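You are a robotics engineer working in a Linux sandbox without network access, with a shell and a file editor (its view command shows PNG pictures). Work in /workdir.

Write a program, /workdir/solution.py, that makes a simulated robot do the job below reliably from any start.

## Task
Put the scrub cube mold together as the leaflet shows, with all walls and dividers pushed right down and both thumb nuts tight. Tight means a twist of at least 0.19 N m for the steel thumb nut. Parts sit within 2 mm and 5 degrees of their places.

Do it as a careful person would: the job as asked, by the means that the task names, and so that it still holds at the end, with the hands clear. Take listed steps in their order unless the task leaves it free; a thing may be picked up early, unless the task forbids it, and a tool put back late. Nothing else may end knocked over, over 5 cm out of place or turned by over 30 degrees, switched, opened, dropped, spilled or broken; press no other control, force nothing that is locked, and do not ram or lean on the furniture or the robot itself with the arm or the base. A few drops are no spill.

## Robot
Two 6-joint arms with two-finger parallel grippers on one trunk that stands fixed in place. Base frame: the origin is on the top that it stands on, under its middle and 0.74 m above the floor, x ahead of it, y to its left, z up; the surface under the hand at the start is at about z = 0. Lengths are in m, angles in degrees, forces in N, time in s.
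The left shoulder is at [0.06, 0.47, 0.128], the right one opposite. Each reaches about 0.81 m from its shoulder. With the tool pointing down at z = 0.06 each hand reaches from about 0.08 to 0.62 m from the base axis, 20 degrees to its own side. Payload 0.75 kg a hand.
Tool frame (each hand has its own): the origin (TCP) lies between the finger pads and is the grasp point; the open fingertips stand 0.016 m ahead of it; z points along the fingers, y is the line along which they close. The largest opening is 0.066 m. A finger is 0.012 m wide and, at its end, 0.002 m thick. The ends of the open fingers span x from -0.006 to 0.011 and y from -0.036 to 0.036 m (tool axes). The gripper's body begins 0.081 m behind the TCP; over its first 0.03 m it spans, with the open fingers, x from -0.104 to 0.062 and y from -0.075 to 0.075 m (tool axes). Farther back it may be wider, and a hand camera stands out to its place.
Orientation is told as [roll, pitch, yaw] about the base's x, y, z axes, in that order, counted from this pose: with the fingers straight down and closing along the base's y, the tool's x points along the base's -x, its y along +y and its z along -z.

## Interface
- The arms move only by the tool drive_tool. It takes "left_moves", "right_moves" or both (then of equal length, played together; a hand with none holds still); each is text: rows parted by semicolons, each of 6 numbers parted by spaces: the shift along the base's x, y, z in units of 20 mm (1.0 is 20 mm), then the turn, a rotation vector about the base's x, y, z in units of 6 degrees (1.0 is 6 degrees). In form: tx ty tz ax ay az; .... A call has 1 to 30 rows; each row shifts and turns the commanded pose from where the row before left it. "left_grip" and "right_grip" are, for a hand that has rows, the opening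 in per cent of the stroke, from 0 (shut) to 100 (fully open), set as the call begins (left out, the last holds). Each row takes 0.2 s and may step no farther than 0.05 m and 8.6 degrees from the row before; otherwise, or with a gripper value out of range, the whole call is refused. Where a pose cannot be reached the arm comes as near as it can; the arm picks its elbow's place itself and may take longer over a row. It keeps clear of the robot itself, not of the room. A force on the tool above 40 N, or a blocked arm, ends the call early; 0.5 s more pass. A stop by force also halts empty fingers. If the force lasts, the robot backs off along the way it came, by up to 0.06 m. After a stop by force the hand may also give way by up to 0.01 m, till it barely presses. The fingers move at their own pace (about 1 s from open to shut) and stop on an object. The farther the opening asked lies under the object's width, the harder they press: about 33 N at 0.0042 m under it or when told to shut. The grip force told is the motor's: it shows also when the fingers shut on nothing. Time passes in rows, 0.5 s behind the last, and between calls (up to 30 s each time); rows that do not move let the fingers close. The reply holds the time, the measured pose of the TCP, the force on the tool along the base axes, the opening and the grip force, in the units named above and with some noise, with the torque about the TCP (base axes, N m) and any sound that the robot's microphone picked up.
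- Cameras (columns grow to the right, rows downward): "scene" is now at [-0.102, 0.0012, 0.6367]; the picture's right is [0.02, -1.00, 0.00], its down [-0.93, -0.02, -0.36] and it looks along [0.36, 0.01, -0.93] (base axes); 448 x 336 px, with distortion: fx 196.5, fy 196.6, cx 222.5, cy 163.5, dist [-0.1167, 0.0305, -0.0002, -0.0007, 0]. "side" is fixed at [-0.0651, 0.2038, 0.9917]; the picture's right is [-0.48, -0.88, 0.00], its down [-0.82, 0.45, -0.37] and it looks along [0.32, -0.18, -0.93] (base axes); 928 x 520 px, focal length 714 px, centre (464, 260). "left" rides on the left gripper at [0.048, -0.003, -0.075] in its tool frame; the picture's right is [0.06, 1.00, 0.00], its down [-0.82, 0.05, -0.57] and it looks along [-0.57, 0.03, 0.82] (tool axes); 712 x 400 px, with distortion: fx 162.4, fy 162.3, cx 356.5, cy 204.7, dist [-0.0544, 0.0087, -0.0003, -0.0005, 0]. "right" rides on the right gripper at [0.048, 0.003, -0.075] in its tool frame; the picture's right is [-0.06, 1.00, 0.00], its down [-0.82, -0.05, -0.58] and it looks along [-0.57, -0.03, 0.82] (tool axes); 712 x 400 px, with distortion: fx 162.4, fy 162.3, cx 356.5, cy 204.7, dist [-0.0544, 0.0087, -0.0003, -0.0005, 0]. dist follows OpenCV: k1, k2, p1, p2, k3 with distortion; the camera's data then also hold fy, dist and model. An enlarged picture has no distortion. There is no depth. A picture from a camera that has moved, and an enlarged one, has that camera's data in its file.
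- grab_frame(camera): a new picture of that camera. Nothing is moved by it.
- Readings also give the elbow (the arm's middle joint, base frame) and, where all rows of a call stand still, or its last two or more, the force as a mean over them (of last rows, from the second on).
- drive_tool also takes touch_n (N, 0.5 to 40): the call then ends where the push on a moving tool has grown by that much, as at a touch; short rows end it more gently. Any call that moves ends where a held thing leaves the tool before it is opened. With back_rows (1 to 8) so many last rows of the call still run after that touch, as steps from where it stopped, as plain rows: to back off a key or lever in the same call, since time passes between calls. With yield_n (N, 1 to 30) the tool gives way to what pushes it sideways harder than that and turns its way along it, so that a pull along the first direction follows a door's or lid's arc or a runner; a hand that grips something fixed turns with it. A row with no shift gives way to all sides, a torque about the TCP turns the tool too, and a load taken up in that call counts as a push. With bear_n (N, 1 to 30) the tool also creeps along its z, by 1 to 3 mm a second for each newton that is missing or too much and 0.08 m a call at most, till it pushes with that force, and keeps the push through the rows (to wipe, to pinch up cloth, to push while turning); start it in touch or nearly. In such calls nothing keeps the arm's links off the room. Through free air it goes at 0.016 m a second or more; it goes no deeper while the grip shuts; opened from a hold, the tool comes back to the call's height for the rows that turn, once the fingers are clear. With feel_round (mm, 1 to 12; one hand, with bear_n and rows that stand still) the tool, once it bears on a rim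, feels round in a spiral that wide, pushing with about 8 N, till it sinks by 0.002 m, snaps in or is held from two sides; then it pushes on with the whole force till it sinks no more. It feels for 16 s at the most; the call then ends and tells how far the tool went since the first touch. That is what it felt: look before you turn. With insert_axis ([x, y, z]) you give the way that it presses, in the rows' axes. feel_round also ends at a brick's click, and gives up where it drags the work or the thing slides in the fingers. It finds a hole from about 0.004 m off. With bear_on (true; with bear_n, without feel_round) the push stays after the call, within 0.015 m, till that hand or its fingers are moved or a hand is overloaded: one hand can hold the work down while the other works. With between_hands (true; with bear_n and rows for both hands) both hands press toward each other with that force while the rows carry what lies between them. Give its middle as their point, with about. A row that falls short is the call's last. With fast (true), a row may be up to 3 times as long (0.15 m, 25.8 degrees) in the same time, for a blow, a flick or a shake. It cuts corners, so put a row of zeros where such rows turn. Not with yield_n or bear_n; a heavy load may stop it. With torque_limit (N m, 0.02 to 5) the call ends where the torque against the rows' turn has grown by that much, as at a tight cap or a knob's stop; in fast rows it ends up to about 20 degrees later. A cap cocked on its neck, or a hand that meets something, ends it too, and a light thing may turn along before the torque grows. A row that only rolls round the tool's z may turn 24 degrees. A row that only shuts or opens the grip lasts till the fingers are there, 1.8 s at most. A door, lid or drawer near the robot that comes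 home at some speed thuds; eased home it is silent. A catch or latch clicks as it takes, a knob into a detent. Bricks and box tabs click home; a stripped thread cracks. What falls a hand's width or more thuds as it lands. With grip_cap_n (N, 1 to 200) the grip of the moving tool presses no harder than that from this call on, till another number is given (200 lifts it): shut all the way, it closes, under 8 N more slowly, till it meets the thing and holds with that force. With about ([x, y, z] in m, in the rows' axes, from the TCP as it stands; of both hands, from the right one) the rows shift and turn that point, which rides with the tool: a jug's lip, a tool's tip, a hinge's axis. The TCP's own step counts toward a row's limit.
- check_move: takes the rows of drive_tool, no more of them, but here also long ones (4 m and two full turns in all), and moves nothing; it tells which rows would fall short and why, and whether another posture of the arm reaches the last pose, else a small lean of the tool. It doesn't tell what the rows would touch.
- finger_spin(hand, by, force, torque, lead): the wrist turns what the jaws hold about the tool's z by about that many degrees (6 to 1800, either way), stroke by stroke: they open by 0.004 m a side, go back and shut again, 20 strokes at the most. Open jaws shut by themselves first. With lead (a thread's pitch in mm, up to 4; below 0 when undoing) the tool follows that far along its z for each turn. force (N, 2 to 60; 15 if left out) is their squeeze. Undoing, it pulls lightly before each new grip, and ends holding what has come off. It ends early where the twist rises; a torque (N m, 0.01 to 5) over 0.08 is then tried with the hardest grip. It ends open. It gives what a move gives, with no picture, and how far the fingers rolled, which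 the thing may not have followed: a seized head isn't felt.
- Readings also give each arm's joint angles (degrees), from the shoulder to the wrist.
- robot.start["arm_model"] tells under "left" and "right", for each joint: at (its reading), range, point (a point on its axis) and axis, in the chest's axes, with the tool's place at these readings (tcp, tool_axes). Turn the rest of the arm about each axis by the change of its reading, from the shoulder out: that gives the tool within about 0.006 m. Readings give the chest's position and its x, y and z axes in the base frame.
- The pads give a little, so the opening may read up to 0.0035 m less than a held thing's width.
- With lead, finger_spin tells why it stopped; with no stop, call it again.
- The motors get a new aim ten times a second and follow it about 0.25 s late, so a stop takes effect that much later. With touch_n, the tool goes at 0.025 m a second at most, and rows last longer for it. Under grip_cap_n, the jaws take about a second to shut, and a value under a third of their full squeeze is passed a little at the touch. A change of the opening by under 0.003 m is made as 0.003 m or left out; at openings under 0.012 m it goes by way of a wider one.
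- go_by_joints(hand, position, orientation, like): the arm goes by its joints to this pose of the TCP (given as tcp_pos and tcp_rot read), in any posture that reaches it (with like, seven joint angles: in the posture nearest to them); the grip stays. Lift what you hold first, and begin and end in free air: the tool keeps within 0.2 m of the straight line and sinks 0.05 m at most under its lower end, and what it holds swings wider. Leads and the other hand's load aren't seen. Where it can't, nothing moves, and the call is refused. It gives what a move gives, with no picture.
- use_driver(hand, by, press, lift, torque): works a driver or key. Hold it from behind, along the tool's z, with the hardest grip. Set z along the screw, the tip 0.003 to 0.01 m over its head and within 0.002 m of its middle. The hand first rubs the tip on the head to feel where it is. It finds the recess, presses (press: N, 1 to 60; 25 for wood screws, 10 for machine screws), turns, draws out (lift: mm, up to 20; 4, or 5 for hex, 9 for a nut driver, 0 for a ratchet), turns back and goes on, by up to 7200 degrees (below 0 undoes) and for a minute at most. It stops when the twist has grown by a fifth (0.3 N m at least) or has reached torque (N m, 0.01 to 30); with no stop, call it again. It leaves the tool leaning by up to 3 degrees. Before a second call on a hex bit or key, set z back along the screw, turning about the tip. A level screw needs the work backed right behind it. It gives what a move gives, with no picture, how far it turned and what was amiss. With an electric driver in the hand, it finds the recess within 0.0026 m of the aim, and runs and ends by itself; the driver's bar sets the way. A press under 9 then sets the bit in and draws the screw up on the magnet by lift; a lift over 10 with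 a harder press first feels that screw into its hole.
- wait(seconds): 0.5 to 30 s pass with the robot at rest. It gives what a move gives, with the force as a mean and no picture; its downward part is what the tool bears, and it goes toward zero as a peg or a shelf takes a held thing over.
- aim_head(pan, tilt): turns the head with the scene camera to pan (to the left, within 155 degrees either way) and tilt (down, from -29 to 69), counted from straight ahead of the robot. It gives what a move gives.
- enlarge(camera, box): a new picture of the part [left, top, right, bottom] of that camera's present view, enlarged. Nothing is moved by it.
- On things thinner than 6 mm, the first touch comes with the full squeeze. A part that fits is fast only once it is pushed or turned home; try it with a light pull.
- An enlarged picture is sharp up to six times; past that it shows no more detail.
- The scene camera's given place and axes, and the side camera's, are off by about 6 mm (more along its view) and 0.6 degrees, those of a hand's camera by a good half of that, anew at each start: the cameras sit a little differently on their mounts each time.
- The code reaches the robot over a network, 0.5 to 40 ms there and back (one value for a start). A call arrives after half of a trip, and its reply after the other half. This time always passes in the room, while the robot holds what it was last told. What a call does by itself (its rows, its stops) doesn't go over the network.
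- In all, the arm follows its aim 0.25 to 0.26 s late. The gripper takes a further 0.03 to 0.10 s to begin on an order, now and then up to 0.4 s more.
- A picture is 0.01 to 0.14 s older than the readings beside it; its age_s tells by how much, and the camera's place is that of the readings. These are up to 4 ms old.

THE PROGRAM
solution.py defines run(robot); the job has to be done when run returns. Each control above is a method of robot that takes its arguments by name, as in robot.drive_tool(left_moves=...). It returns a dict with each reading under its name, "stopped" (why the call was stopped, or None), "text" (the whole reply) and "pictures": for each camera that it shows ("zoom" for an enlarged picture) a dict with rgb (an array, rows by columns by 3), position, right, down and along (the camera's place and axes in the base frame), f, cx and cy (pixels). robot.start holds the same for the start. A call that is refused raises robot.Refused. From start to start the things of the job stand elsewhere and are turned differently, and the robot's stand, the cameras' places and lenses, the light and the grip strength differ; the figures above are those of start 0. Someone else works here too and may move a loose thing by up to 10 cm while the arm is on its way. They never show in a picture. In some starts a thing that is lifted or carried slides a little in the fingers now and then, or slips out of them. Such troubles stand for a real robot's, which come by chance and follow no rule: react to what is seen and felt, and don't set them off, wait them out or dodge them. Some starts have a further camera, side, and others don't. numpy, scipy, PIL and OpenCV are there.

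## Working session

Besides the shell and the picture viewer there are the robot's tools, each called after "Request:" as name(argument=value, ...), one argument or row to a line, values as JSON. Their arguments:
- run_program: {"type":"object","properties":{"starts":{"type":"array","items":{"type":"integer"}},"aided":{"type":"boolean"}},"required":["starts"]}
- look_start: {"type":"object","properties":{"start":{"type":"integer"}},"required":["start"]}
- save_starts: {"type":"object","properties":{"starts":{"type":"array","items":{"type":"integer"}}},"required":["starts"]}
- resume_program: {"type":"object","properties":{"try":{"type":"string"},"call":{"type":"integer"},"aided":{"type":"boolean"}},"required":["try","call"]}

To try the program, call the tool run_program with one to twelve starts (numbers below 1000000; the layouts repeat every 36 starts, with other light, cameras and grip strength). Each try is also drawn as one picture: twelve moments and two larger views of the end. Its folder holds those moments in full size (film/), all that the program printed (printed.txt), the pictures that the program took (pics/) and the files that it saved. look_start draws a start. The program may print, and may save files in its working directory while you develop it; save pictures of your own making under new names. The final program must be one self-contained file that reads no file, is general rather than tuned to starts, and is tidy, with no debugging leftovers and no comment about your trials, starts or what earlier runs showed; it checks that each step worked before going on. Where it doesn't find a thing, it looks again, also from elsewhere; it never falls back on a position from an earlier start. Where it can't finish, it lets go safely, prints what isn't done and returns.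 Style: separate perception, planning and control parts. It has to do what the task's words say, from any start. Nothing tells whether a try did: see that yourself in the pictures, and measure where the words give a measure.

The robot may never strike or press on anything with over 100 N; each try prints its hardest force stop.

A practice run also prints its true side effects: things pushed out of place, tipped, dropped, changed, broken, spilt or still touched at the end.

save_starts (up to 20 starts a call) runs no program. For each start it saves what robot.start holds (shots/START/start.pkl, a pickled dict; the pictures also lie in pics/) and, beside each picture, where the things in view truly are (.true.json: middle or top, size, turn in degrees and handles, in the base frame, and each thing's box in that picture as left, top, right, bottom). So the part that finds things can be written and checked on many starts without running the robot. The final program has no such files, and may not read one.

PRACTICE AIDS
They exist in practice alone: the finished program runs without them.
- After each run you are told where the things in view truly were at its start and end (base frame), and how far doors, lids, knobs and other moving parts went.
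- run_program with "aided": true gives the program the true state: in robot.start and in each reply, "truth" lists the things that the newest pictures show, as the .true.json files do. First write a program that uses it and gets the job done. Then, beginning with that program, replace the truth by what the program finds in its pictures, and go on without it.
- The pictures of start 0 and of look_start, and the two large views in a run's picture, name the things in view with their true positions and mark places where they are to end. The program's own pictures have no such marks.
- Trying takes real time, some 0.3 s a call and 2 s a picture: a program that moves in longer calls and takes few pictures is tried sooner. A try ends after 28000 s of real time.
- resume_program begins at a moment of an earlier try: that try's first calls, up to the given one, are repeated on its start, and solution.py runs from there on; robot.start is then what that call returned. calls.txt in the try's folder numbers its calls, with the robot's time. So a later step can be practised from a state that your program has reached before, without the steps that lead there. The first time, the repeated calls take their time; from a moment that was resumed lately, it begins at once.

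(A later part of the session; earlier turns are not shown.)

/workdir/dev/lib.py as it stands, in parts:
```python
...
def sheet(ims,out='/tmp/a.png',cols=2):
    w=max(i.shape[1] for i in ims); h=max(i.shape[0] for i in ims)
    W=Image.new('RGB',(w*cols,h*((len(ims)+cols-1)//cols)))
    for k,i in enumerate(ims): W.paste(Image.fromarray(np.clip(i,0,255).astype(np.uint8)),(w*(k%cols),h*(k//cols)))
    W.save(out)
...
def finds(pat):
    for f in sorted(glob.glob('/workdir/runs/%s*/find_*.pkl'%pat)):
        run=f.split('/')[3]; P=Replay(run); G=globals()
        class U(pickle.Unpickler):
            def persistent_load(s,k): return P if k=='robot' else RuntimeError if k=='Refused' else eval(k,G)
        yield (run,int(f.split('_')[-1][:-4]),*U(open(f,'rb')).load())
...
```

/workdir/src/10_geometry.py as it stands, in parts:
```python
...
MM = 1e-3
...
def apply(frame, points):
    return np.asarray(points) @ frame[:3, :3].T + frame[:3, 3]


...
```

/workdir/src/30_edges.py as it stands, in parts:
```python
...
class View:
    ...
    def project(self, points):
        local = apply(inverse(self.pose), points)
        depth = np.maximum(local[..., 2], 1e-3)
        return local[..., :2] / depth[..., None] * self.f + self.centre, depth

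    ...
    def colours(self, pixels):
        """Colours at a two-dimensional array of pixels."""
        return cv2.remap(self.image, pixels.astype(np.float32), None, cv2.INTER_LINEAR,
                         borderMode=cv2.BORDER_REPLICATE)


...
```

View /tmp/a.png

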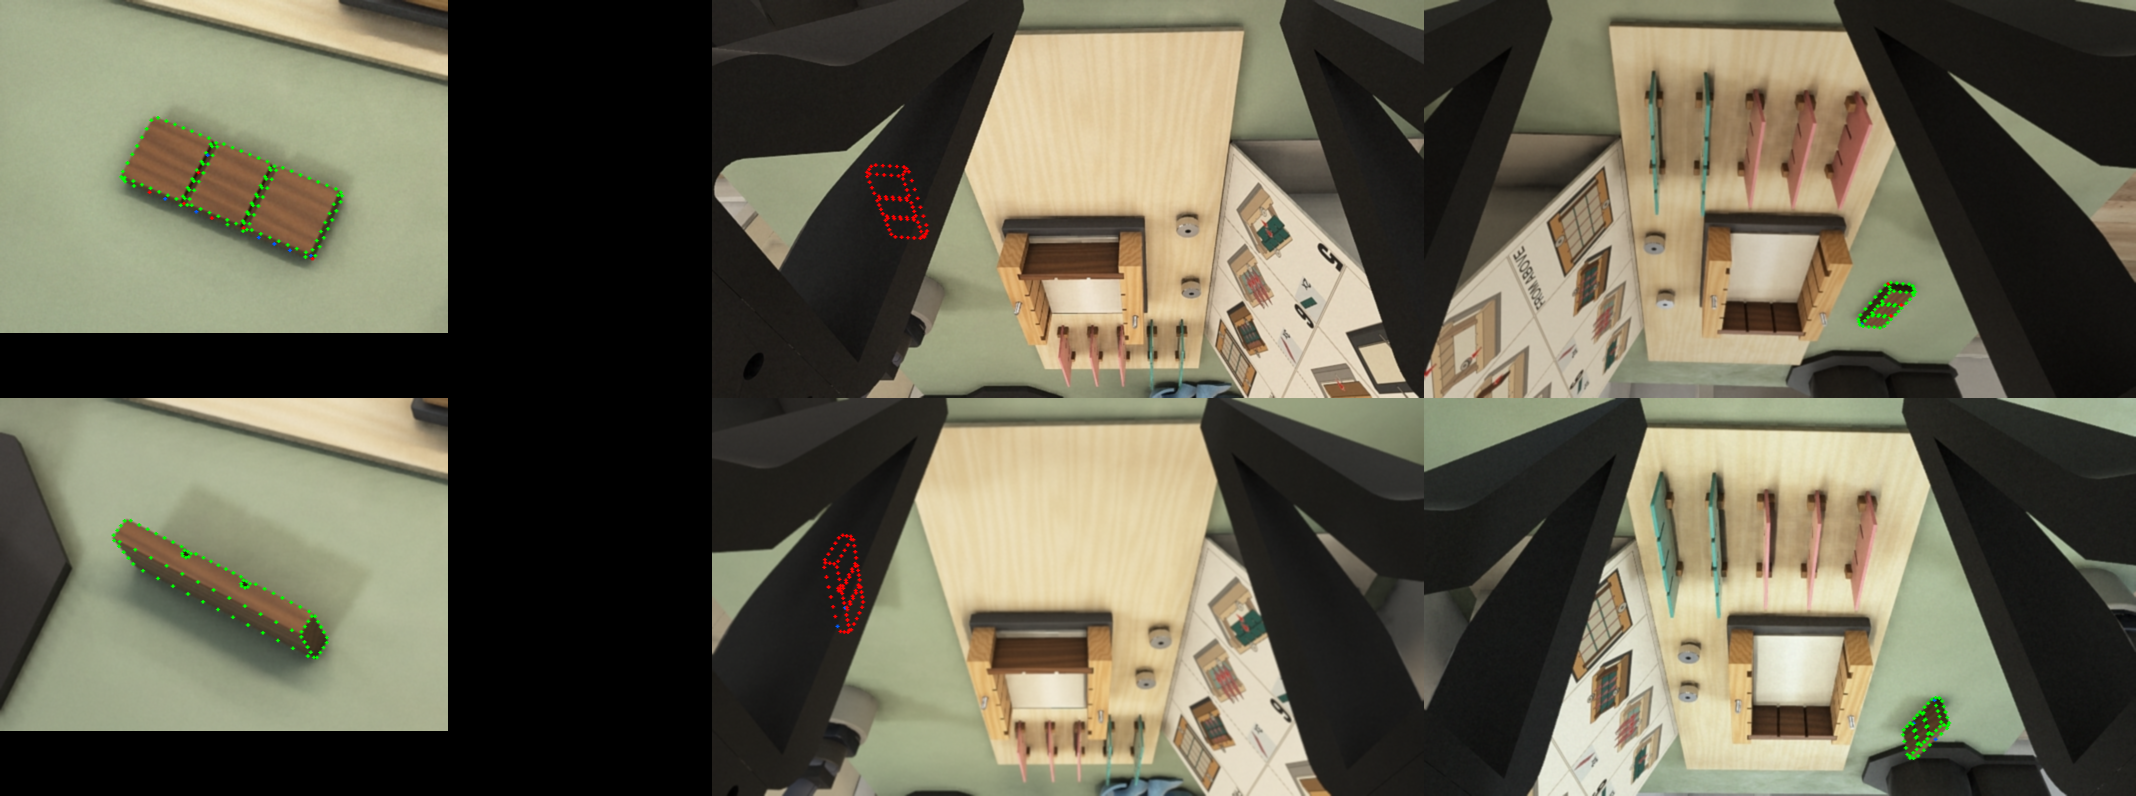

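```bash
cd /workdir; cat > /tmp/t15.py <<'E'
exec(open('/workdir/dev/lib.py').read())
ims=[]
for pat,N in (('035_start55',1153),('039_start38',1500)):
    run,n,s,kit,shape,count,hints,views,ov,T=min(finds(pat),key=lambda e:abs(e[1]-N))
    for v,zz in ((views[-1],0),(views[-1],10),(ov,10)):
        gx,gy=np.meshgrid(np.arange(170,280,.25),np.arange(115,-95,-.25)); p=apply(kit.board.pose,np.dstack([gx,gy,0*gx+zz])*MM)
        im=np.clip(v.colours(v.project(p)[0]),0,255).astype(np.uint8)
        for x in range(170,280,10): cv2.line(im,((x-170)*4,0),((x-170)*4,840),(0,0,255) if x%50 else (255,0,0),1)
        for y in (-79,-34,9,54,99): cv2.line(im,(0,(115-y)*4),(440,(115-y)*4),(0,160,0),1)
        ims.append(im)
sheet(ims[:3]+ims[4:5],cols=4)
E
python3 /tmp/t15.py
```

```text
(no output)
```

View /tmp/a.png

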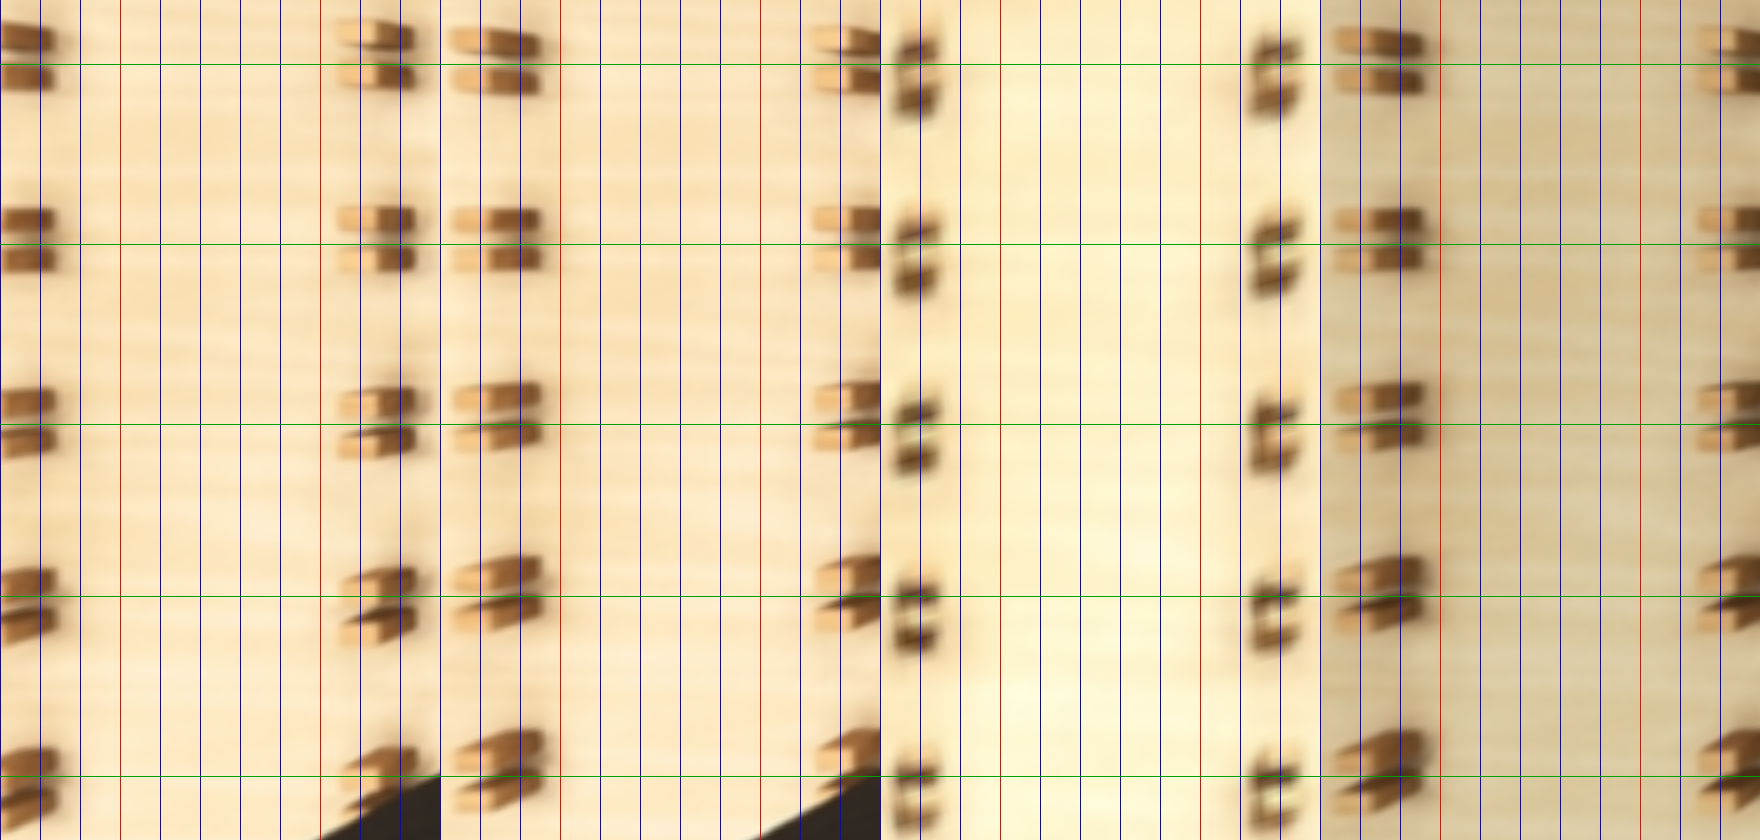

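```bash
cd /workdir; wc -l src/*.py; cat src/10_geometry.py src/20_shapes.py
```

```text
  108 src/10_geometry.py
  241 src/20_shapes.py
   45 src/25_paint.py
  283 src/30_edges.py
  294 src/40_survey.py
  122 src/42_sight.py
  263 src/45_plan.py
  258 src/50_arm.py
  302 src/70_skills.py
  165 src/90_main.py
 2081 total
"""Puts the scrub cube mold together in the leaflet's order: long walls, short walls, thumb nuts,
long dividers, short dividers.

Perception matches the edges of the kit's shapes in the pictures of the head and the hands.
Planning chooses the part, the arm and the grip. Control lowers each part by sight, presses or
screws it home, and has it looked at before the next one is fetched.
"""
import contextlib
import copy
import itertools

import cv2
import numpy as np
from scipy.ndimage import map_coordinates
from scipy.spatial import ConvexHull
from scipy.spatial.transform import Rotation

MM = 1e-3
DEG = np.pi / 180
X, Y, Z = np.eye(3)


# ======================================================================
# Geometry: poses are 4 x 4 matrices, small motions are [shift, turn]
# ======================================================================

def turn(vector):
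    return Rotation.from_rotvec(vector).as_matrix()


def turn_vector(rotation):
    return Rotation.from_matrix(rotation).as_rotvec()


def turn_upright(direction):
    """The least rotation that makes the direction point up."""
    axis = np.cross(direction, Z)
    return turn(unit(axis) * np.arctan2(norm(axis), direction[2]))


def pose(position=(0, 0, 0), rotation=np.eye(3)):
    result = np.eye(4)
    result[:3, :3], result[:3, 3] = rotation, position
    return result


def flat_pose(x, y, z, yaw=0.0):
    return pose((x, y, z), turn(Z * yaw))


def inverse(frame):
    return pose(-frame[:3, :3].T @ frame[:3, 3], frame[:3, :3].T)


def apply(frame, points):
    return np.asarray(points) @ frame[:3, :3].T + frame[:3, 3]


def shifted(frame, shift):
    return pose(frame[:3, 3] + shift, frame[:3, :3])


def motion(step, pivot):
    """The rigid motion that turns by step[3:] about pivot and shifts by step[:3]."""
    rotation = turn(step[3:])
    return pose(pivot - rotation @ pivot + step[:3], rotation)


def stepped(frame, step):
    return pose(frame[:3, 3] + step[:3], turn(step[3:]) @ frame[:3, :3])


def step_between(start, goal):
    return np.r_[goal[:3, 3] - start[:3, 3], turn_vector(goal[:3, :3] @ start[:3, :3].T)]


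def norm(vector):
    return float(np.linalg.norm(vector))


def unit(vectors):
    return vectors / np.maximum(np.linalg.norm(vectors, axis=-1, keepdims=True), 1e-12)


def heading(vector):
    return float(np.arctan2(vector[1], vector[0]))


def wrap(angle):
    return (angle + np.pi) % (2 * np.pi) - np.pi


def spread(shift_mm, turn_deg, axes=np.eye(3)):
    """Square root of the covariance of a small motion, from deviations along the given axes."""
    result = np.zeros((6, 6))
    result[:3, :3] = axes * (np.ones(3) * shift_mm * MM)
    result[3:, 3:] = axes * (np.ones(3) * turn_deg * DEG)
    return result


DOWNWARD = np.diag([-1.0, 1.0, -1.0])


def downward(position, yaw):
    """A hand with its fingers straight down; its camera is on the side opposite to yaw."""
    return pose(position, turn(Z * yaw) @ DOWNWARD)


# ======================================================================
# The kit: shapes in their own frames (x along, y across, z up)
# ======================================================================

class Shape:
    """Edges to match in pictures and convex solids that hide things. Built in mm, kept in m."""

    def __init__(self, name, size):
        self.name = name
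        self.size = np.array(size, float) * MM
        self.thin = size[1] < 5
        self.edges = np.zeros((0, 4, 3))      # two ends, then the normals of the two faces
        self.paints = []
        self.rods = []                        # upright cylinders: centre, radius, low, high, paint
        self.solids = []                      # half spaces [normal, offset]
        self.hulls = []

    def add_edge(self, a, b, normal_a, normal_b, paint):
        edge = [np.multiply(a, MM), np.multiply(b, MM), normal_a, normal_b]
        self.edges = np.concatenate([self.edges, [edge]])
        self.paints.append(paint)

    def add_solid(self, corners):
        corners = np.array(corners, float) * MM
        self.solids.append(np.unique(ConvexHull(corners).equations.round(7), axis=0))
        self.hulls.append(corners)

    def add_box(self, xs, ys, zs):
        self.add_solid(list(itertools.product(xs, ys, zs)))

    def add_prism(self, outline, low, high, paint, axes=np.eye(3), ribs=True, rims=(0, 1)):
        """Edges of an anticlockwise outline drawn out along the third of the axes."""
        points = np.array(outline, float)
        along = unit(np.roll(points, -1, 0) - points)
        normals = np.c_[along[:, 1], -along[:, 0]] @ axes[:2]
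        points = points @ axes[:2]
        for i, a in enumerate(points):
            b = points[(i + 1) % len(points)]
            for rim in rims:
                lift = axes[2] * (low, high)[rim]
                self.add_edge(a + lift, b + lift, normals[i], axes[2] * (2 * rim - 1), paint)
            if ribs:
                self.add_edge(a + axes[2] * low, a + axes[2] * high, normals[i - 1], normals[i], paint)

    def add_rod(self, x, y, radius, low, high, paint):
        self.rods.append((np.array([x, y, 0]) * MM, radius * MM, low * MM, high * MM, paint))
        self.add_solid([(*p, z) for p in circle(x, y, radius - 0.2, 10) for z in (low, high)])

    def add_hole(self, x, y, radius, z):
        """The mouth of a hole, in the top or the underside."""
        self.add_prism(circle(x, y, radius, 12), z, z, "hole", ribs=False, rims=(int(z > 0),))


def circle(x, y, radius, count):
    """A polygon whose sides touch the circle at their middles."""
    angles = np.arange(count) * 2 * np.pi / count
    return [x, y] + radius / np.cos(np.pi / count) * np.c_[np.cos(angles), np.sin(angles)]


def rectangle(length, width):
    return np.array([(-1, -1), (1, -1), (1, 1), (-1, 1)]) * [length / 2, width / 2]


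def wall_shape(name, size, grooves, paint):
    """A wall whose grooves (middle, width, depth) open toward -y."""
    shape = Shape(name, size)
    x, y, z = np.array(size) / 2
    outline, ends = [(-x, -y)], [-x]
    for middle, width, depth in grooves:
        a, b = middle - width / 2, middle + width / 2
        outline += [(a, -y), (a, depth - y), (b, depth - y), (b, -y)]
        ends += [a, b]
    shape.add_prism(outline + [(x, -y), (x, y), (-x, y)], -z, z, paint)
    shape.add_box((-x, x), (grooves[0][2] - y, y), (-z, z))
    for span in np.reshape(ends + [x], (-1, 2)):
        shape.add_box(span, (-y, y), (-z, z))
    return shape


def divider_shape(name, length, slots, slots_up, paint):
    shape = Shape(name, (length, 3, 44))
    x, z, side = length / 2, 22, 1 if slots_up else -1
    notches, ends = [], [-x]
    for middle in slots:
        a, b = middle - 1.9, middle + 1.9
        mouth, throat = side * z, side * (z - 2)
        notches += [(a - 0.8, mouth), (a, throat), (a, 0), (b, 0), (b, throat), (b + 0.8, mouth)]
        ends += [a, b]
    foot = [(-x, 1.5 - z), (1.5 - x, -z)] + ([] if slots_up else notches) + [(x - 1.5, -z), (x, 1.5 - z)]
    top = [(x, z)] + (notches[::-1] if slots_up else []) + [(-x, z)]
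    shape.add_prism(foot + top, -1.5, 1.5, paint, axes=np.array([X, Z, -Y]))
    shape.add_box((-x, x), (-1.5, 1.5), (0, -side * z))
    for span in np.reshape(ends + [x], (-1, 2)):
        shape.add_box(span, (-1.5, 1.5), (-z, z))
    return shape


def long_wall_shape():
    grooves = [(-74.5, 12.8, 5), (-35, 3.8, 5), (0, 3.8, 5), (35, 3.8, 5), (74.5, 12.8, 5)]
    shape = wall_shape("long wall", (187.8, 23.9, 39.9), grooves, "pine")
    for z in (-19.95, 19.95):
        shape.add_hole(17.5, 3, 3.5, z)
    return shape


def nut_shape():
    shape = Shape("thumb nut", (26, 26, 16))
    shape.add_rod(0, 0, 12.7, -2, 7.3, "knurl")
    shape.add_rod(0, 0, 7.5, -8, -2, "knurl")
    shape.add_prism(circle(0, 0, 12.35, 32), 8, 8, "steel", ribs=False, rims=(1,))
    shape.add_hole(0, 0, 3, 8)
    for radius, z in ((12.3, -2), (7.45, -8), (3.4, -8)):
        shape.add_prism(circle(0, 0, radius, 24), z, z, "mirror", ribs=False, rims=(0,))
    return shape


def base_shape():
    """The mold base; its origin is the middle of its foot."""
    shape = Shape("mold base", (200, 160, 68))
    shape.add_prism(rectangle(199.8, 159.8), 2.3, 15.05, "slate")
    shape.add_box((-99.9, 99.9), (-79.9, 79.9), (2.3, 15))
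    shape.add_prism(rectangle(176.3, 101.55), 15.5, 19.5, "liner", ribs=False, rims=(1,))
    shape.add_box((-88, 88), (-50.7, 50.7), (2.3, 19.3))
    for side in (1, -1):
        shape.add_rod(17.5 * side, 66 * side, 3, 15.5, 66.5, "stud")
    return shape


def board_shape():
    """The parts board; its origin is the middle of its top."""
    shape = Shape("parts board", (680, 270, 9))
    shape.add_prism(rectangle(679.4, 269.4), -9, -0.3, "maple", ribs=False, rims=(1,))
    shape.add_box((-339.7, 339.7), (-134.7, 134.7), (-20, -1.5))
    return shape


def finger_shape(opening):
    """The outline of both fingertips as the hand's camera sees it, in the tool's frame."""
    shape = Shape("fingers", (0, 0, 0))
    for side in (1, -1):
        outline = np.array([(13.1, 8.4, -4.5), (9.5, 0.3, 14), (9, 0, 16.5), (-1.9, 0, 16.5), (-12.1, 2.8, -13.5)])
        outline[:, 1] = side * (outline[:, 1] + opening / MM / 2)
        shape.add_edge(outline[0], outline[1], X - Z, X + 2 * Z, "finger")
        for a, b in zip(outline[2:], outline[3:]):
            shape.add_edge(a, b, -side * Y, Z - X, "finger")
    return shape


def hand_shape(opening):
    """What the gripper hides, in the tool's frame."""
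    shape, half = Shape("hand", (0, 0, 0)), opening / MM / 2
    for side in (1, -1):
        tip = itertools.product((-3, 10), side * (half + np.array([-0.7, 2.5])), [17.5])
        knuckle = itertools.product((-23, 23), side * (half + np.array([3.5, 26])), [-42])
        shape.add_solid([*tip, *knuckle])
        shape.add_box((-34, 30), (side * (half + 3.5), side * (half + 32)), (-81, -38))
    shape.add_box((-104, 40), (-75, 75), (-140, -77))
    return shape


LONG_WALL = long_wall_shape()
SHORT_WALL = wall_shape("short wall", (111, 11.8, 35.9), [(-17.5, 3.9, 3.9), (17.5, 3.9, 3.9)], "walnut")
LONG_DIVIDER = divider_shape("long divider", 144, (-35, 0, 35), True, "teal")
SHORT_DIVIDER = divider_shape("short divider", 111, (-17.5, 17.5), False, "pink")
NUT = nut_shape()
BASE = base_shape()
BOARD = board_shape()
PAD = np.array([3.5, 0, 13.5]) * MM      # where the fingertips pinch, in the tool's frame


def mistakable_turns(part):
    """No turn, and the half turns that keep a part's outline but not its grooves, slots or hole."""
    lying = abs(part.pose[2, 2]) < 0.95
    axes = {LONG_WALL: [Z, X, Y], SHORT_WALL: [Z], NUT: [X]}.get(part.shape, [X] if lying else [])
    return [pose(rotation=turn(np.pi * axis)) for axis in (0 * Z, *axes)]


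class Body:
    """A shape at a pose in the room."""

    def __init__(self, shape, at):
        self.shape, self.pose = shape, at

    @property
    def centre(self):
        return self.pose[:3, 3]

    def corners(self):
        return apply(self.pose, np.concatenate(self.shape.hulls))

    def covers(self, points, margin=0.0):
        """Which points lie over or under the body."""
        return np.all(np.abs(apply(inverse(self.pose), points)[..., :2]) < self.shape.size[:2] / 2 + margin, axis=-1)

    def depths(self, points):
        """How deep the points lie in the body; less than zero outside it."""
        local = np.c_[apply(inverse(self.pose), points), np.ones(len(points))]
        return np.max([-(local @ solid.T).max(1) for solid in self.shape.solids], axis=0)


class Kit:
    """What is known of the base, the board and the parts."""

    def __init__(self, base, board):
        self.base, self.board, self.loose = base, board, []
        self.placed = {}      # part: its seat on the base

    def mold(self):
        return [self.base, *self.placed]

    def bodies(self, but=()):
        return [body for body in self.mold() + self.loose if body not in but]

    def place(self, part, seat):
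        self.loose.remove(part)
        self.placed[part] = seat

    def ground(self, points):
        """Points of the table, lifted onto the board and the mold, without those where the leaflet stands."""
        on_board = apply(inverse(self.board.pose), points)
        points = points[(on_board[:, 1] < BOARD.size[1] / 2) | (np.abs(on_board[:, 0]) > 0.2)]
        tops = {self.board: BOARD.size[2], self.base: BOARD.size[2] + 0.0195}
        tops.update({part: part.corners()[:, 2].max() for part in self.placed})
        return points + np.max([top * body.covers(points) for body, top in tops.items()], axis=0)[:, None] * Z

    def settle(self, part):
        """Takes a part that seems to stand nearly level on the board or the table to do just that."""
        foot = part.centre[2] - part.shape.size[2] / 2
        for level in (0, BOARD.size[2]):
            if part.pose[2, 2] > np.cos(3 * DEG) and abs(foot - level) < 2.5 * MM:
                set_level([part], level + part.shape.size[2] / 2, part.centre)


def set_level(bodies, height, pivot):
    """Tips and lifts the bodies together till the first stands upright with its centre at the height."""
    tip = motion(np.r_[0, 0, 0, np.cross(bodies[0].pose[:3, 2], Z)], pivot)
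    tip[2, 3] += height - apply(tip, bodies[0].centre)[2]
    for body in bodies:
        body.pose = tip @ body.pose
```

```bash
cd /workdir; cat src/25_paint.py src/30_edges.py
```

```text
# ======================================================================
# Perception: colours
# ======================================================================

PAINTS = {      # ranges of redness, blueness and brightness
    "pine": ((0.0, 0.42), (-0.55, -0.2), (50, 235)),
    "walnut": ((0.12, 0.45), (-0.42, -0.04), (25, 160)),
    "teal": ((-1.0, -0.12), (-0.18, 0.08), (30, 235)),
    "pink": ((0.03, 0.8), (-0.1, 0.1), (45, 250)),
    "steel": ((-0.05, 0.12), (-0.12, 0.05), (80, 255)),
    "mirror": ((-0.1, 0.3), (-0.45, 0.05), (25, 255)),      # steel that does not face the ceiling
    "knurl": ((-0.05, 0.22), (-0.3, 0.05), (40, 255)),
    "stud": ((-0.05, 0.22), (-0.3, 0.05), (25, 255)),
    "hole": ((-0.1, 0.5), (-0.6, 0.1), (0, 150)),
    "slate": ((-0.05, 0.2), (-0.23, 0.08), (15, 150)),
    "liner": ((-0.05, 0.22), (-0.22, 0.05), (60, 255)),
    "maple": ((-0.02, 0.18), (-0.28, -0.02), (110, 255)),
    "finger": ((-0.15, 0.25), (-0.25, 0.15), (0, 110)),
}
PAINT_NAMES, PAINT_RANGES = list(PAINTS), np.array(list(PAINTS.values()))
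HOLE, STEEL, MIRROR = ROUND_RIMS = [PAINT_NAMES.index(paint) for paint in ("hole", "steel", "mirror")]
BALANCED_PAINTS = {      # narrower ranges, in shade and light, once the board's colour is made a light grey
    BOARD: [((-0.02, 0.04), (-0.05, 0.03), (180, 225))],
    BASE: [((-0.03, 0.06), (0.06, 0.16), (45, 125))],
    LONG_WALL: [((0.08, 0.33), (-0.32, -0.14), (65, 205))],
    SHORT_WALL: [((0.1, 0.35), (-0.2, 0.01), (35, 115))],
    NUT: [((-0.04, 0.07), (0.04, 0.14), (110, 190))],
    LONG_DIVIDER: [((-0.8, -0.25), (-0.05, 0.15), (45, 160)), ((-0.86, -0.4), (0.1, 0.24), (120, 180))],
    SHORT_DIVIDER: [((0.28, 0.6), (0.04, 0.22), (65, 180)), ((0.04, 0.3), (0.19, 0.32), (165, 245))],
}


def tints(rgb):
    """Redness and blueness (log ratios to green) and brightness."""
    logs = np.log(rgb + 20)
    return np.stack([logs[..., 0] - logs[..., 1], logs[..., 2] - logs[..., 1], rgb.mean(-1)], -1)


def likeness(rgb, ranges):
    """From 1 for colours within the ranges to 0 for those well outside."""
    seen, ranges = tints(rgb), np.array(ranges)
    outside = (seen - np.clip(seen, ranges[..., 0], ranges[..., 1])) / [0.06, 0.06, 25]
    return np.exp(-0.5 * (outside ** 2).sum(-1))


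# ======================================================================
# Perception: matching the edges of known shapes in pictures
# ======================================================================

CONFIRMED = 0.68      # the share of its edges by which a thing counts as seen


class View:
    """An enlarged (pinhole) picture and the pose of its camera."""

    def __init__(self, picture, at=None):
        self.image = cv2.GaussianBlur(np.asarray(picture["rgb"], np.float32), (0, 0), 0.7)
        self.f, self.centre = picture["f"], np.array([picture["cx"], picture["cy"]])
        self.pose = camera_pose(picture) if at is None else at
        self.size = np.array(self.image.shape[1::-1])

    def project(self, points):
        local = apply(inverse(self.pose), points)
        depth = np.maximum(local[..., 2], 1e-3)
        return local[..., :2] / depth[..., None] * self.f + self.centre, depth

    def shows(self, pixels, margin=3):
        return np.all((pixels >= margin) & (pixels <= self.size - 1 - margin), axis=-1)

    def colours(self, pixels):
        """Colours at a two-dimensional array of pixels."""
        return cv2.remap(self.image, pixels.astype(np.float32), None, cv2.INTER_LINEAR,
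                         borderMode=cv2.BORDER_REPLICATE)


def camera_pose(picture):
    axes = np.array([picture["right"], picture["down"], picture["along"]], float).T
    return pose(picture["position"], turn(turn_vector(axes)))


def enlarged(robot, camera, lens, points, most=5.0):
    """A new view through the lens, enlarged to take in points given in the camera's frame."""
    size = np.array(np.shape(lens["rgb"])[1::-1])
    flat = np.clip(points[:, :2] / np.maximum(points[:, 2:], 1e-3), -1.6, 1.6)
    k1, k2 = lens.get("dist", (0, 0))[:2]
    squared = (flat ** 2).sum(1, keepdims=True)
    pixels = np.clip(flat * (1 + k1 * squared + k2 * squared ** 2) * lens["f"] + [lens["cx"], lens["cy"]], 0, size)
    half = size / 2 * np.clip(np.max((np.ptp(pixels, axis=0) + 12) / size), 1 / most, 0.8)
    centre = np.clip((pixels.min(0) + pixels.max(0)) / 2, half, size - half)
    box = [round(float(edge), 2) for edge in (*(centre - half), *(centre + half))]
    return View(robot.enlarge(camera=camera, box=box)["pictures"]["zoom"])


def hidden(eye, points, body, margin):
    """Which points the body, grown by margin, hides from the eye. What is right by the eye hides nothing."""
    to_body = inverse(body.pose)
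    eye = apply(to_body, eye)
    rays = apply(to_body, points) - eye
    nearest = 0.03 / np.linalg.norm(rays, axis=1, keepdims=True)
    result = np.zeros(len(points), bool)
    for solid in body.shape.solids:
        rate = rays @ solid[:, :3].T
        rate[np.abs(rate) < 1e-12] = 1e-12
        crossing = (margin - solid[:, 3] - solid[:, :3] @ eye) / rate
        enter = np.where(rate < 0, np.maximum(crossing, nearest), nearest).max(1)
        leave = np.where(rate > 0, crossing, 1).min(1)
        result |= enter < leave
    return result


def edges_facing(body, eye):
    """Ends, outward direction (zero on a crease) and paint of the edges turned to the eye."""
    shape, eye = body.shape, apply(inverse(body.pose), eye)
    a, b, first, second = shape.edges.transpose(1, 0, 2)
    sight = unit(eye - (a + b) / 2)
    facing_first, facing_second = (sight * first).sum(1), (sight * second).sum(1)
    outward = np.where((facing_first * facing_second < 0)[:, None], first + second, 0)
    paints = np.array([PAINT_NAMES.index(paint) for paint in shape.paints])
    upward = second @ body.pose[2, :3]
    paints[(paints == STEEL) & (upward < 0.8)] = MIRROR
    outward[paints == HOLE] = np.cross(unit(b - a), second)[paints == HOLE]
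    unseen_from_aside = (paints == HOLE) | (paints == MIRROR) & (upward < -0.8)
    in_sight = np.maximum(facing_first * ~unseen_from_aside, facing_second) > 0.05
    edges = [np.c_[a, b, outward, paints][in_sight]]
    for centre, radius, low, high, paint in shape.rods:
        toward = (eye - centre) * [1, 1, 0]
        for side in (1, -1) if norm(toward) > 1.5 * radius else ():
            out = turn(Z * side * np.arccos(radius / norm(toward))) @ unit(toward)
            foot = centre + out * radius
            edges.append([np.r_[foot + Z * low, foot + Z * high, out, PAINT_NAMES.index(paint)]])
    a, b, outward, paints = np.split(np.concatenate(edges), [3, 6, 9], axis=1)
    return apply(body.pose, a), apply(body.pose, b), outward @ body.pose[:3, :3].T, paints[:, 0].astype(int)


class Probes:
    """Points on the edges that a view should show, each with the edges found across it."""
    CHOICES = 5

    def __init__(self, view, bodies, others, reach):
        self.view = view
        self.place(bodies, others)
        if len(self.points):
            self.search(int(reach))
        else:
            self.offsets = self.weights = np.zeros((0, self.CHOICES))

    def along_edges(self, body, owner):
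        a, b, outward, paints = edges_facing(body, self.view.pose[:3, 3])
        fractions = np.linspace(0, 1, 33)
        pixels, depth = self.view.project(a[:, None] + fractions[:, None] * (b - a)[:, None])
        inside = self.view.shows(pixels, -60) & (depth > 0.02)
        lengths = np.linalg.norm(np.diff(pixels, axis=1), axis=2) * (inside[:, 1:] & inside[:, :-1])
        total = lengths.sum(1)
        rounded = np.isin(paints, ROUND_RIMS)
        counts = np.where(rounded, total > 1, np.round(0.85 * np.sqrt(total)) * (total > 4)).astype(int)
        edge = np.repeat(np.arange(len(a)), counts)
        rank = np.arange(len(edge)) - (counts.cumsum() - counts)[edge]
        way = (total.cumsum() - total)[edge] + (rank + 0.5) * total[edge] / counts[edge]
        share = np.interp(way, np.r_[0, lengths.cumsum()], np.arange(lengths.size + 1) / 32) - edge
        points = a[edge] + share[:, None] * (b - a)[edge]
        return np.c_[points, unit(b - a)[edge], outward[edge], paints[edge], np.full(len(edge), owner)]

    def place(self, bodies, others):
        view = self.view
        rows = np.concatenate([self.along_edges(body, owner) for owner, body in enumerate(bodies)])
        rows = rows[view.shows(view.project(rows[:, :3])[0], 4)]
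        for body in list(others) + list(bodies):
            rows = rows[~hidden(view.pose[:3, 3], rows[:, :3], body, MM if body in others else -0.05 * MM)]
        self.points = rows[:, :3]
        self.paints, self.owners = rows[:, 9].astype(int), rows[:, 10].astype(int)
        self.pixels, depth = view.project(self.points)
        along = unit(view.project(self.points + rows[:, 3:6] * 1e-4)[0] - self.pixels)
        self.normals = along[:, ::-1] * [1, -1]
        slant = -((self.pixels - self.view.centre) * self.normals).sum(1) / view.f
        self.rates = np.c_[self.normals, slant] @ view.pose[:3, :3].T * (view.f / depth)[:, None]
        outward = (self.rates * rows[:, 6:9]).sum(1)
        self.on_outline = outward != 0
        self.normals[outward < 0] *= -1
        self.rates[outward < 0] *= -1

    def search(self, reach):
        steps = np.arange(-reach - 4, reach + 5)
        line = self.pixels[:, None] + steps[:, None] * self.normals[:, None]
        along = (self.normals[:, ::-1] * [1, -1])[:, None]
        colour = sum(self.view.colours(line + along * k) for k in (-2, -0.7, 0.7, 2)) / 4
        change = np.zeros(colour.shape[:2])
        change[:, 1:-1] = np.linalg.norm(colour[:, 2:] - colour[:, :-2], axis=2)
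        before, at, after = change[:, 3:-5], change[:, 4:-4], change[:, 5:-3]
        peak = (at > before) & (at >= after) & self.view.shows(line[:, 4:-4], 2)
        offsets = steps[4:-4] + 0.5 * (before - after) / np.minimum(before - 2 * at + after, -1e-6)
        sharp = at - 0.7 * np.minimum(change[:, 1:-7], change[:, 7:-1])
        strength = np.maximum(sharp, 0) / (colour[:, 4:-4].mean(2) + 60)
        weights = peak * strength ** 2 / (strength ** 2 + 0.06 ** 2)
        best = np.argsort(-weights, axis=1)[:, :2 * self.CHOICES]
        row = np.arange(len(best))[:, None]
        weights = weights[row, best] * self.paint_match(colour[row, best + 2], colour[row, best + 6])
        offsets = np.where(weights > 0, offsets[row, best], 0)
        best = np.argsort(-weights, axis=1)[:, :self.CHOICES]
        self.offsets, self.weights = offsets[row, best], weights[row, best]

    def paint_match(self, inner, outer):
        inner, outer = (likeness(colour, PAINT_RANGES[self.paints, None]) for colour in (inner, outer))
        match = np.where(self.on_outline[:, None], inner * (1 - 0.4 * outer), 0.8 * np.maximum(inner, outer))
        return 0.1 + 0.9 * match

    def jacobian(self, pivot):
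        return np.c_[self.rates, np.cross(self.points - pivot, self.rates)]


class Freedom:
    """A rigid motion about pivot, likely within root, that some views and bodies may share."""

    def __init__(self, members, pivot, root):
        self.members, self.pivot, self.root = list(members), np.array(pivot), root


def on_surface(bodies, shift_mm, turn_deg, tilt_deg=0.0):
    """The freedom to slide together on a level surface."""
    return Freedom(bodies, bodies[0].centre, spread([shift_mm, shift_mm, 0], [tilt_deg, tilt_deg, turn_deg]))


class Match:
    """One guess of how views and bodies have moved, and how well the pictures bear it out.
    The state holds six numbers for each freedom, then one for how far outlines seem swollen."""

    def __init__(self, views, bodies, others, freedoms, state, reach):
        self.bodies, self.freedoms, self.state = bodies, freedoms, state
        self.moved = {thing: copy.copy(thing) for thing in views + bodies + others}
        steps = [freedom.root @ part for freedom, part in zip(freedoms, state[:-1].reshape(-1, 6))]
        for freedom, step in zip(freedoms, steps):
            for member in freedom.members:
                self.moved[member].pose = motion(step, freedom.pivot) @ self.moved[member].pose
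        shown, hiding = ([self.moved[body] for body in group] for group in (bodies, others))
        self.found = shown[0]
        self.probes = [Probes(self.moved[view], shown, hiding, reach) for view in views]
        self.rates = np.block([[self.rate(view, probes, freedom, step) for freedom, step in zip(freedoms, steps)]
                               + [0.4 * probes.on_outline[:, None]] for view, probes in zip(views, self.probes)])
        self.offsets = np.concatenate([p.offsets for p in self.probes]) - self.rates[:, -1:] * state[-1]
        self.weights = np.concatenate([p.weights for p in self.probes])
        self.owners = np.concatenate([p.owners for p in self.probes])
        self.count = len(self.owners)
        self.agreement = self.nearness(state[None], 1.2)[0].max(1)
        self.support = self.support_of(*bodies)
        self.score = self.agreement.sum() - 0.15 * self.count - 0.5 * state @ state

    def rate(self, view, probes, freedom, step):
        sense = np.array([(body in freedom.members) - (view in freedom.members) for body in self.bodies])
        return probes.jacobian(freedom.pivot + step[:3]) @ freedom.root * sense[probes.owners, None]

    def nearness(self, states, blur):
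        misses = self.offsets - ((states - self.state) @ self.rates.T)[..., None]
        return self.weights * np.exp(-0.5 * np.minimum((misses / blur) ** 2, 40))

    def scores(self, states, blur):
        return self.nearness(states, blur).max(2).sum(1) - 0.5 * (states ** 2).sum(1)

    def improved(self, states, blurs):
        """Expectation maximisation of several states at once, on the edges found here."""
        for blur in blurs:
            shares = self.nearness(states, blur)
            shares /= shares.sum(2, keepdims=True) + 0.25
            trust, pull = shares.sum(2), (shares * self.offsets).sum(2)
            noise = max(blur, 1.4) ** 2
            normal = (self.rates.T * trust[:, None]) @ self.rates / noise + np.eye(len(self.state))
            right = pull @ self.rates / noise - self.state
            states = self.state + np.linalg.solve(normal, right[..., None])[..., 0]
        return states

    def promising(self, reach, count):
        """The few best distinct states within reach, from a broad search."""
        blur = max(1.5, reach / 8)
        states = np.random.default_rng(0).normal(size=(int(50 * reach), len(self.state))) * 1.15
        states[0] = states[:, -1] = 0
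        scores = np.concatenate([self.scores(chunk, blur) for chunk in np.array_split(states, 16)])
        states = self.improved(states[np.argsort(-scores)[:24]], np.geomspace(blur, 1.2, 7))
        scores = self.scores(states, 1.3)
        chosen = []
        for index in np.argsort(-scores):
            apart = all(np.percentile(np.abs(self.rates @ (states[index] - s)), 90) > 2 for s in chosen)
            if apart and (not chosen or scores[index] > 0.7 * scores.max()):
                chosen.append(states[index])
        return chosen[:count]

    def support_of(self, *bodies):
        """The share of these bodies' edges in view that the pictures confirm."""
        mine = np.isin(self.owners, [self.bodies.index(body) for body in bodies])
        return float(np.minimum(self.agreement[mine] / 0.35, 1).sum() / max(mine.sum(), 12))

    def covariance(self, freedom):
        information = (self.rates.T * np.minimum(2 * self.agreement, 1)) @ self.rates + np.eye(len(self.state))
        first = 6 * self.freedoms.index(freedom)
        return freedom.root @ np.linalg.inv(information)[first:first + 6, first:first + 6] @ freedom.root.T

    def adopt(self):
        for thing, moved in self.moved.items():
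            thing.pose = moved.pose


def match_edges(views, bodies, others, freedoms, guesses=3):
    """The motions within the freedoms that lay the bodies on the pictures; others only hide."""
    def at(state, reach):
        return Match(views, bodies, others, freedoms, state, reach)

    first = at(np.zeros(6 * len(freedoms) + 1), 5)
    if first.count < 8:
        return first
    reach = float(np.clip(2.8 * np.percentile(np.linalg.norm(first.rates, axis=1), 85), 6, 70))
    results = []
    for state in at(first.state, reach).promising(reach, guesses) if guesses else [first.state]:
        for near, blurs in ((8, (2.5, 1.8, 1.3, 1.0)), (5, (1.2, 0.9, 0.7, 0.7))):
            state = at(state, near).improved(state[None], blurs)[0]
        results.append(at(state, 5))
    return max(results, key=lambda result: result.score)


def first_confirmed(matches, good=0.8):
    """Adopts the first good match, or else the best one if it is confirmed."""
    best = None
    for match in matches:
        if best is None or match.support > best.support + 0.02:
            best = match
        if best.support > good:
            break
    if best.support > CONFIRMED:
        best.adopt()
    return best.support > CONFIRMED
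```

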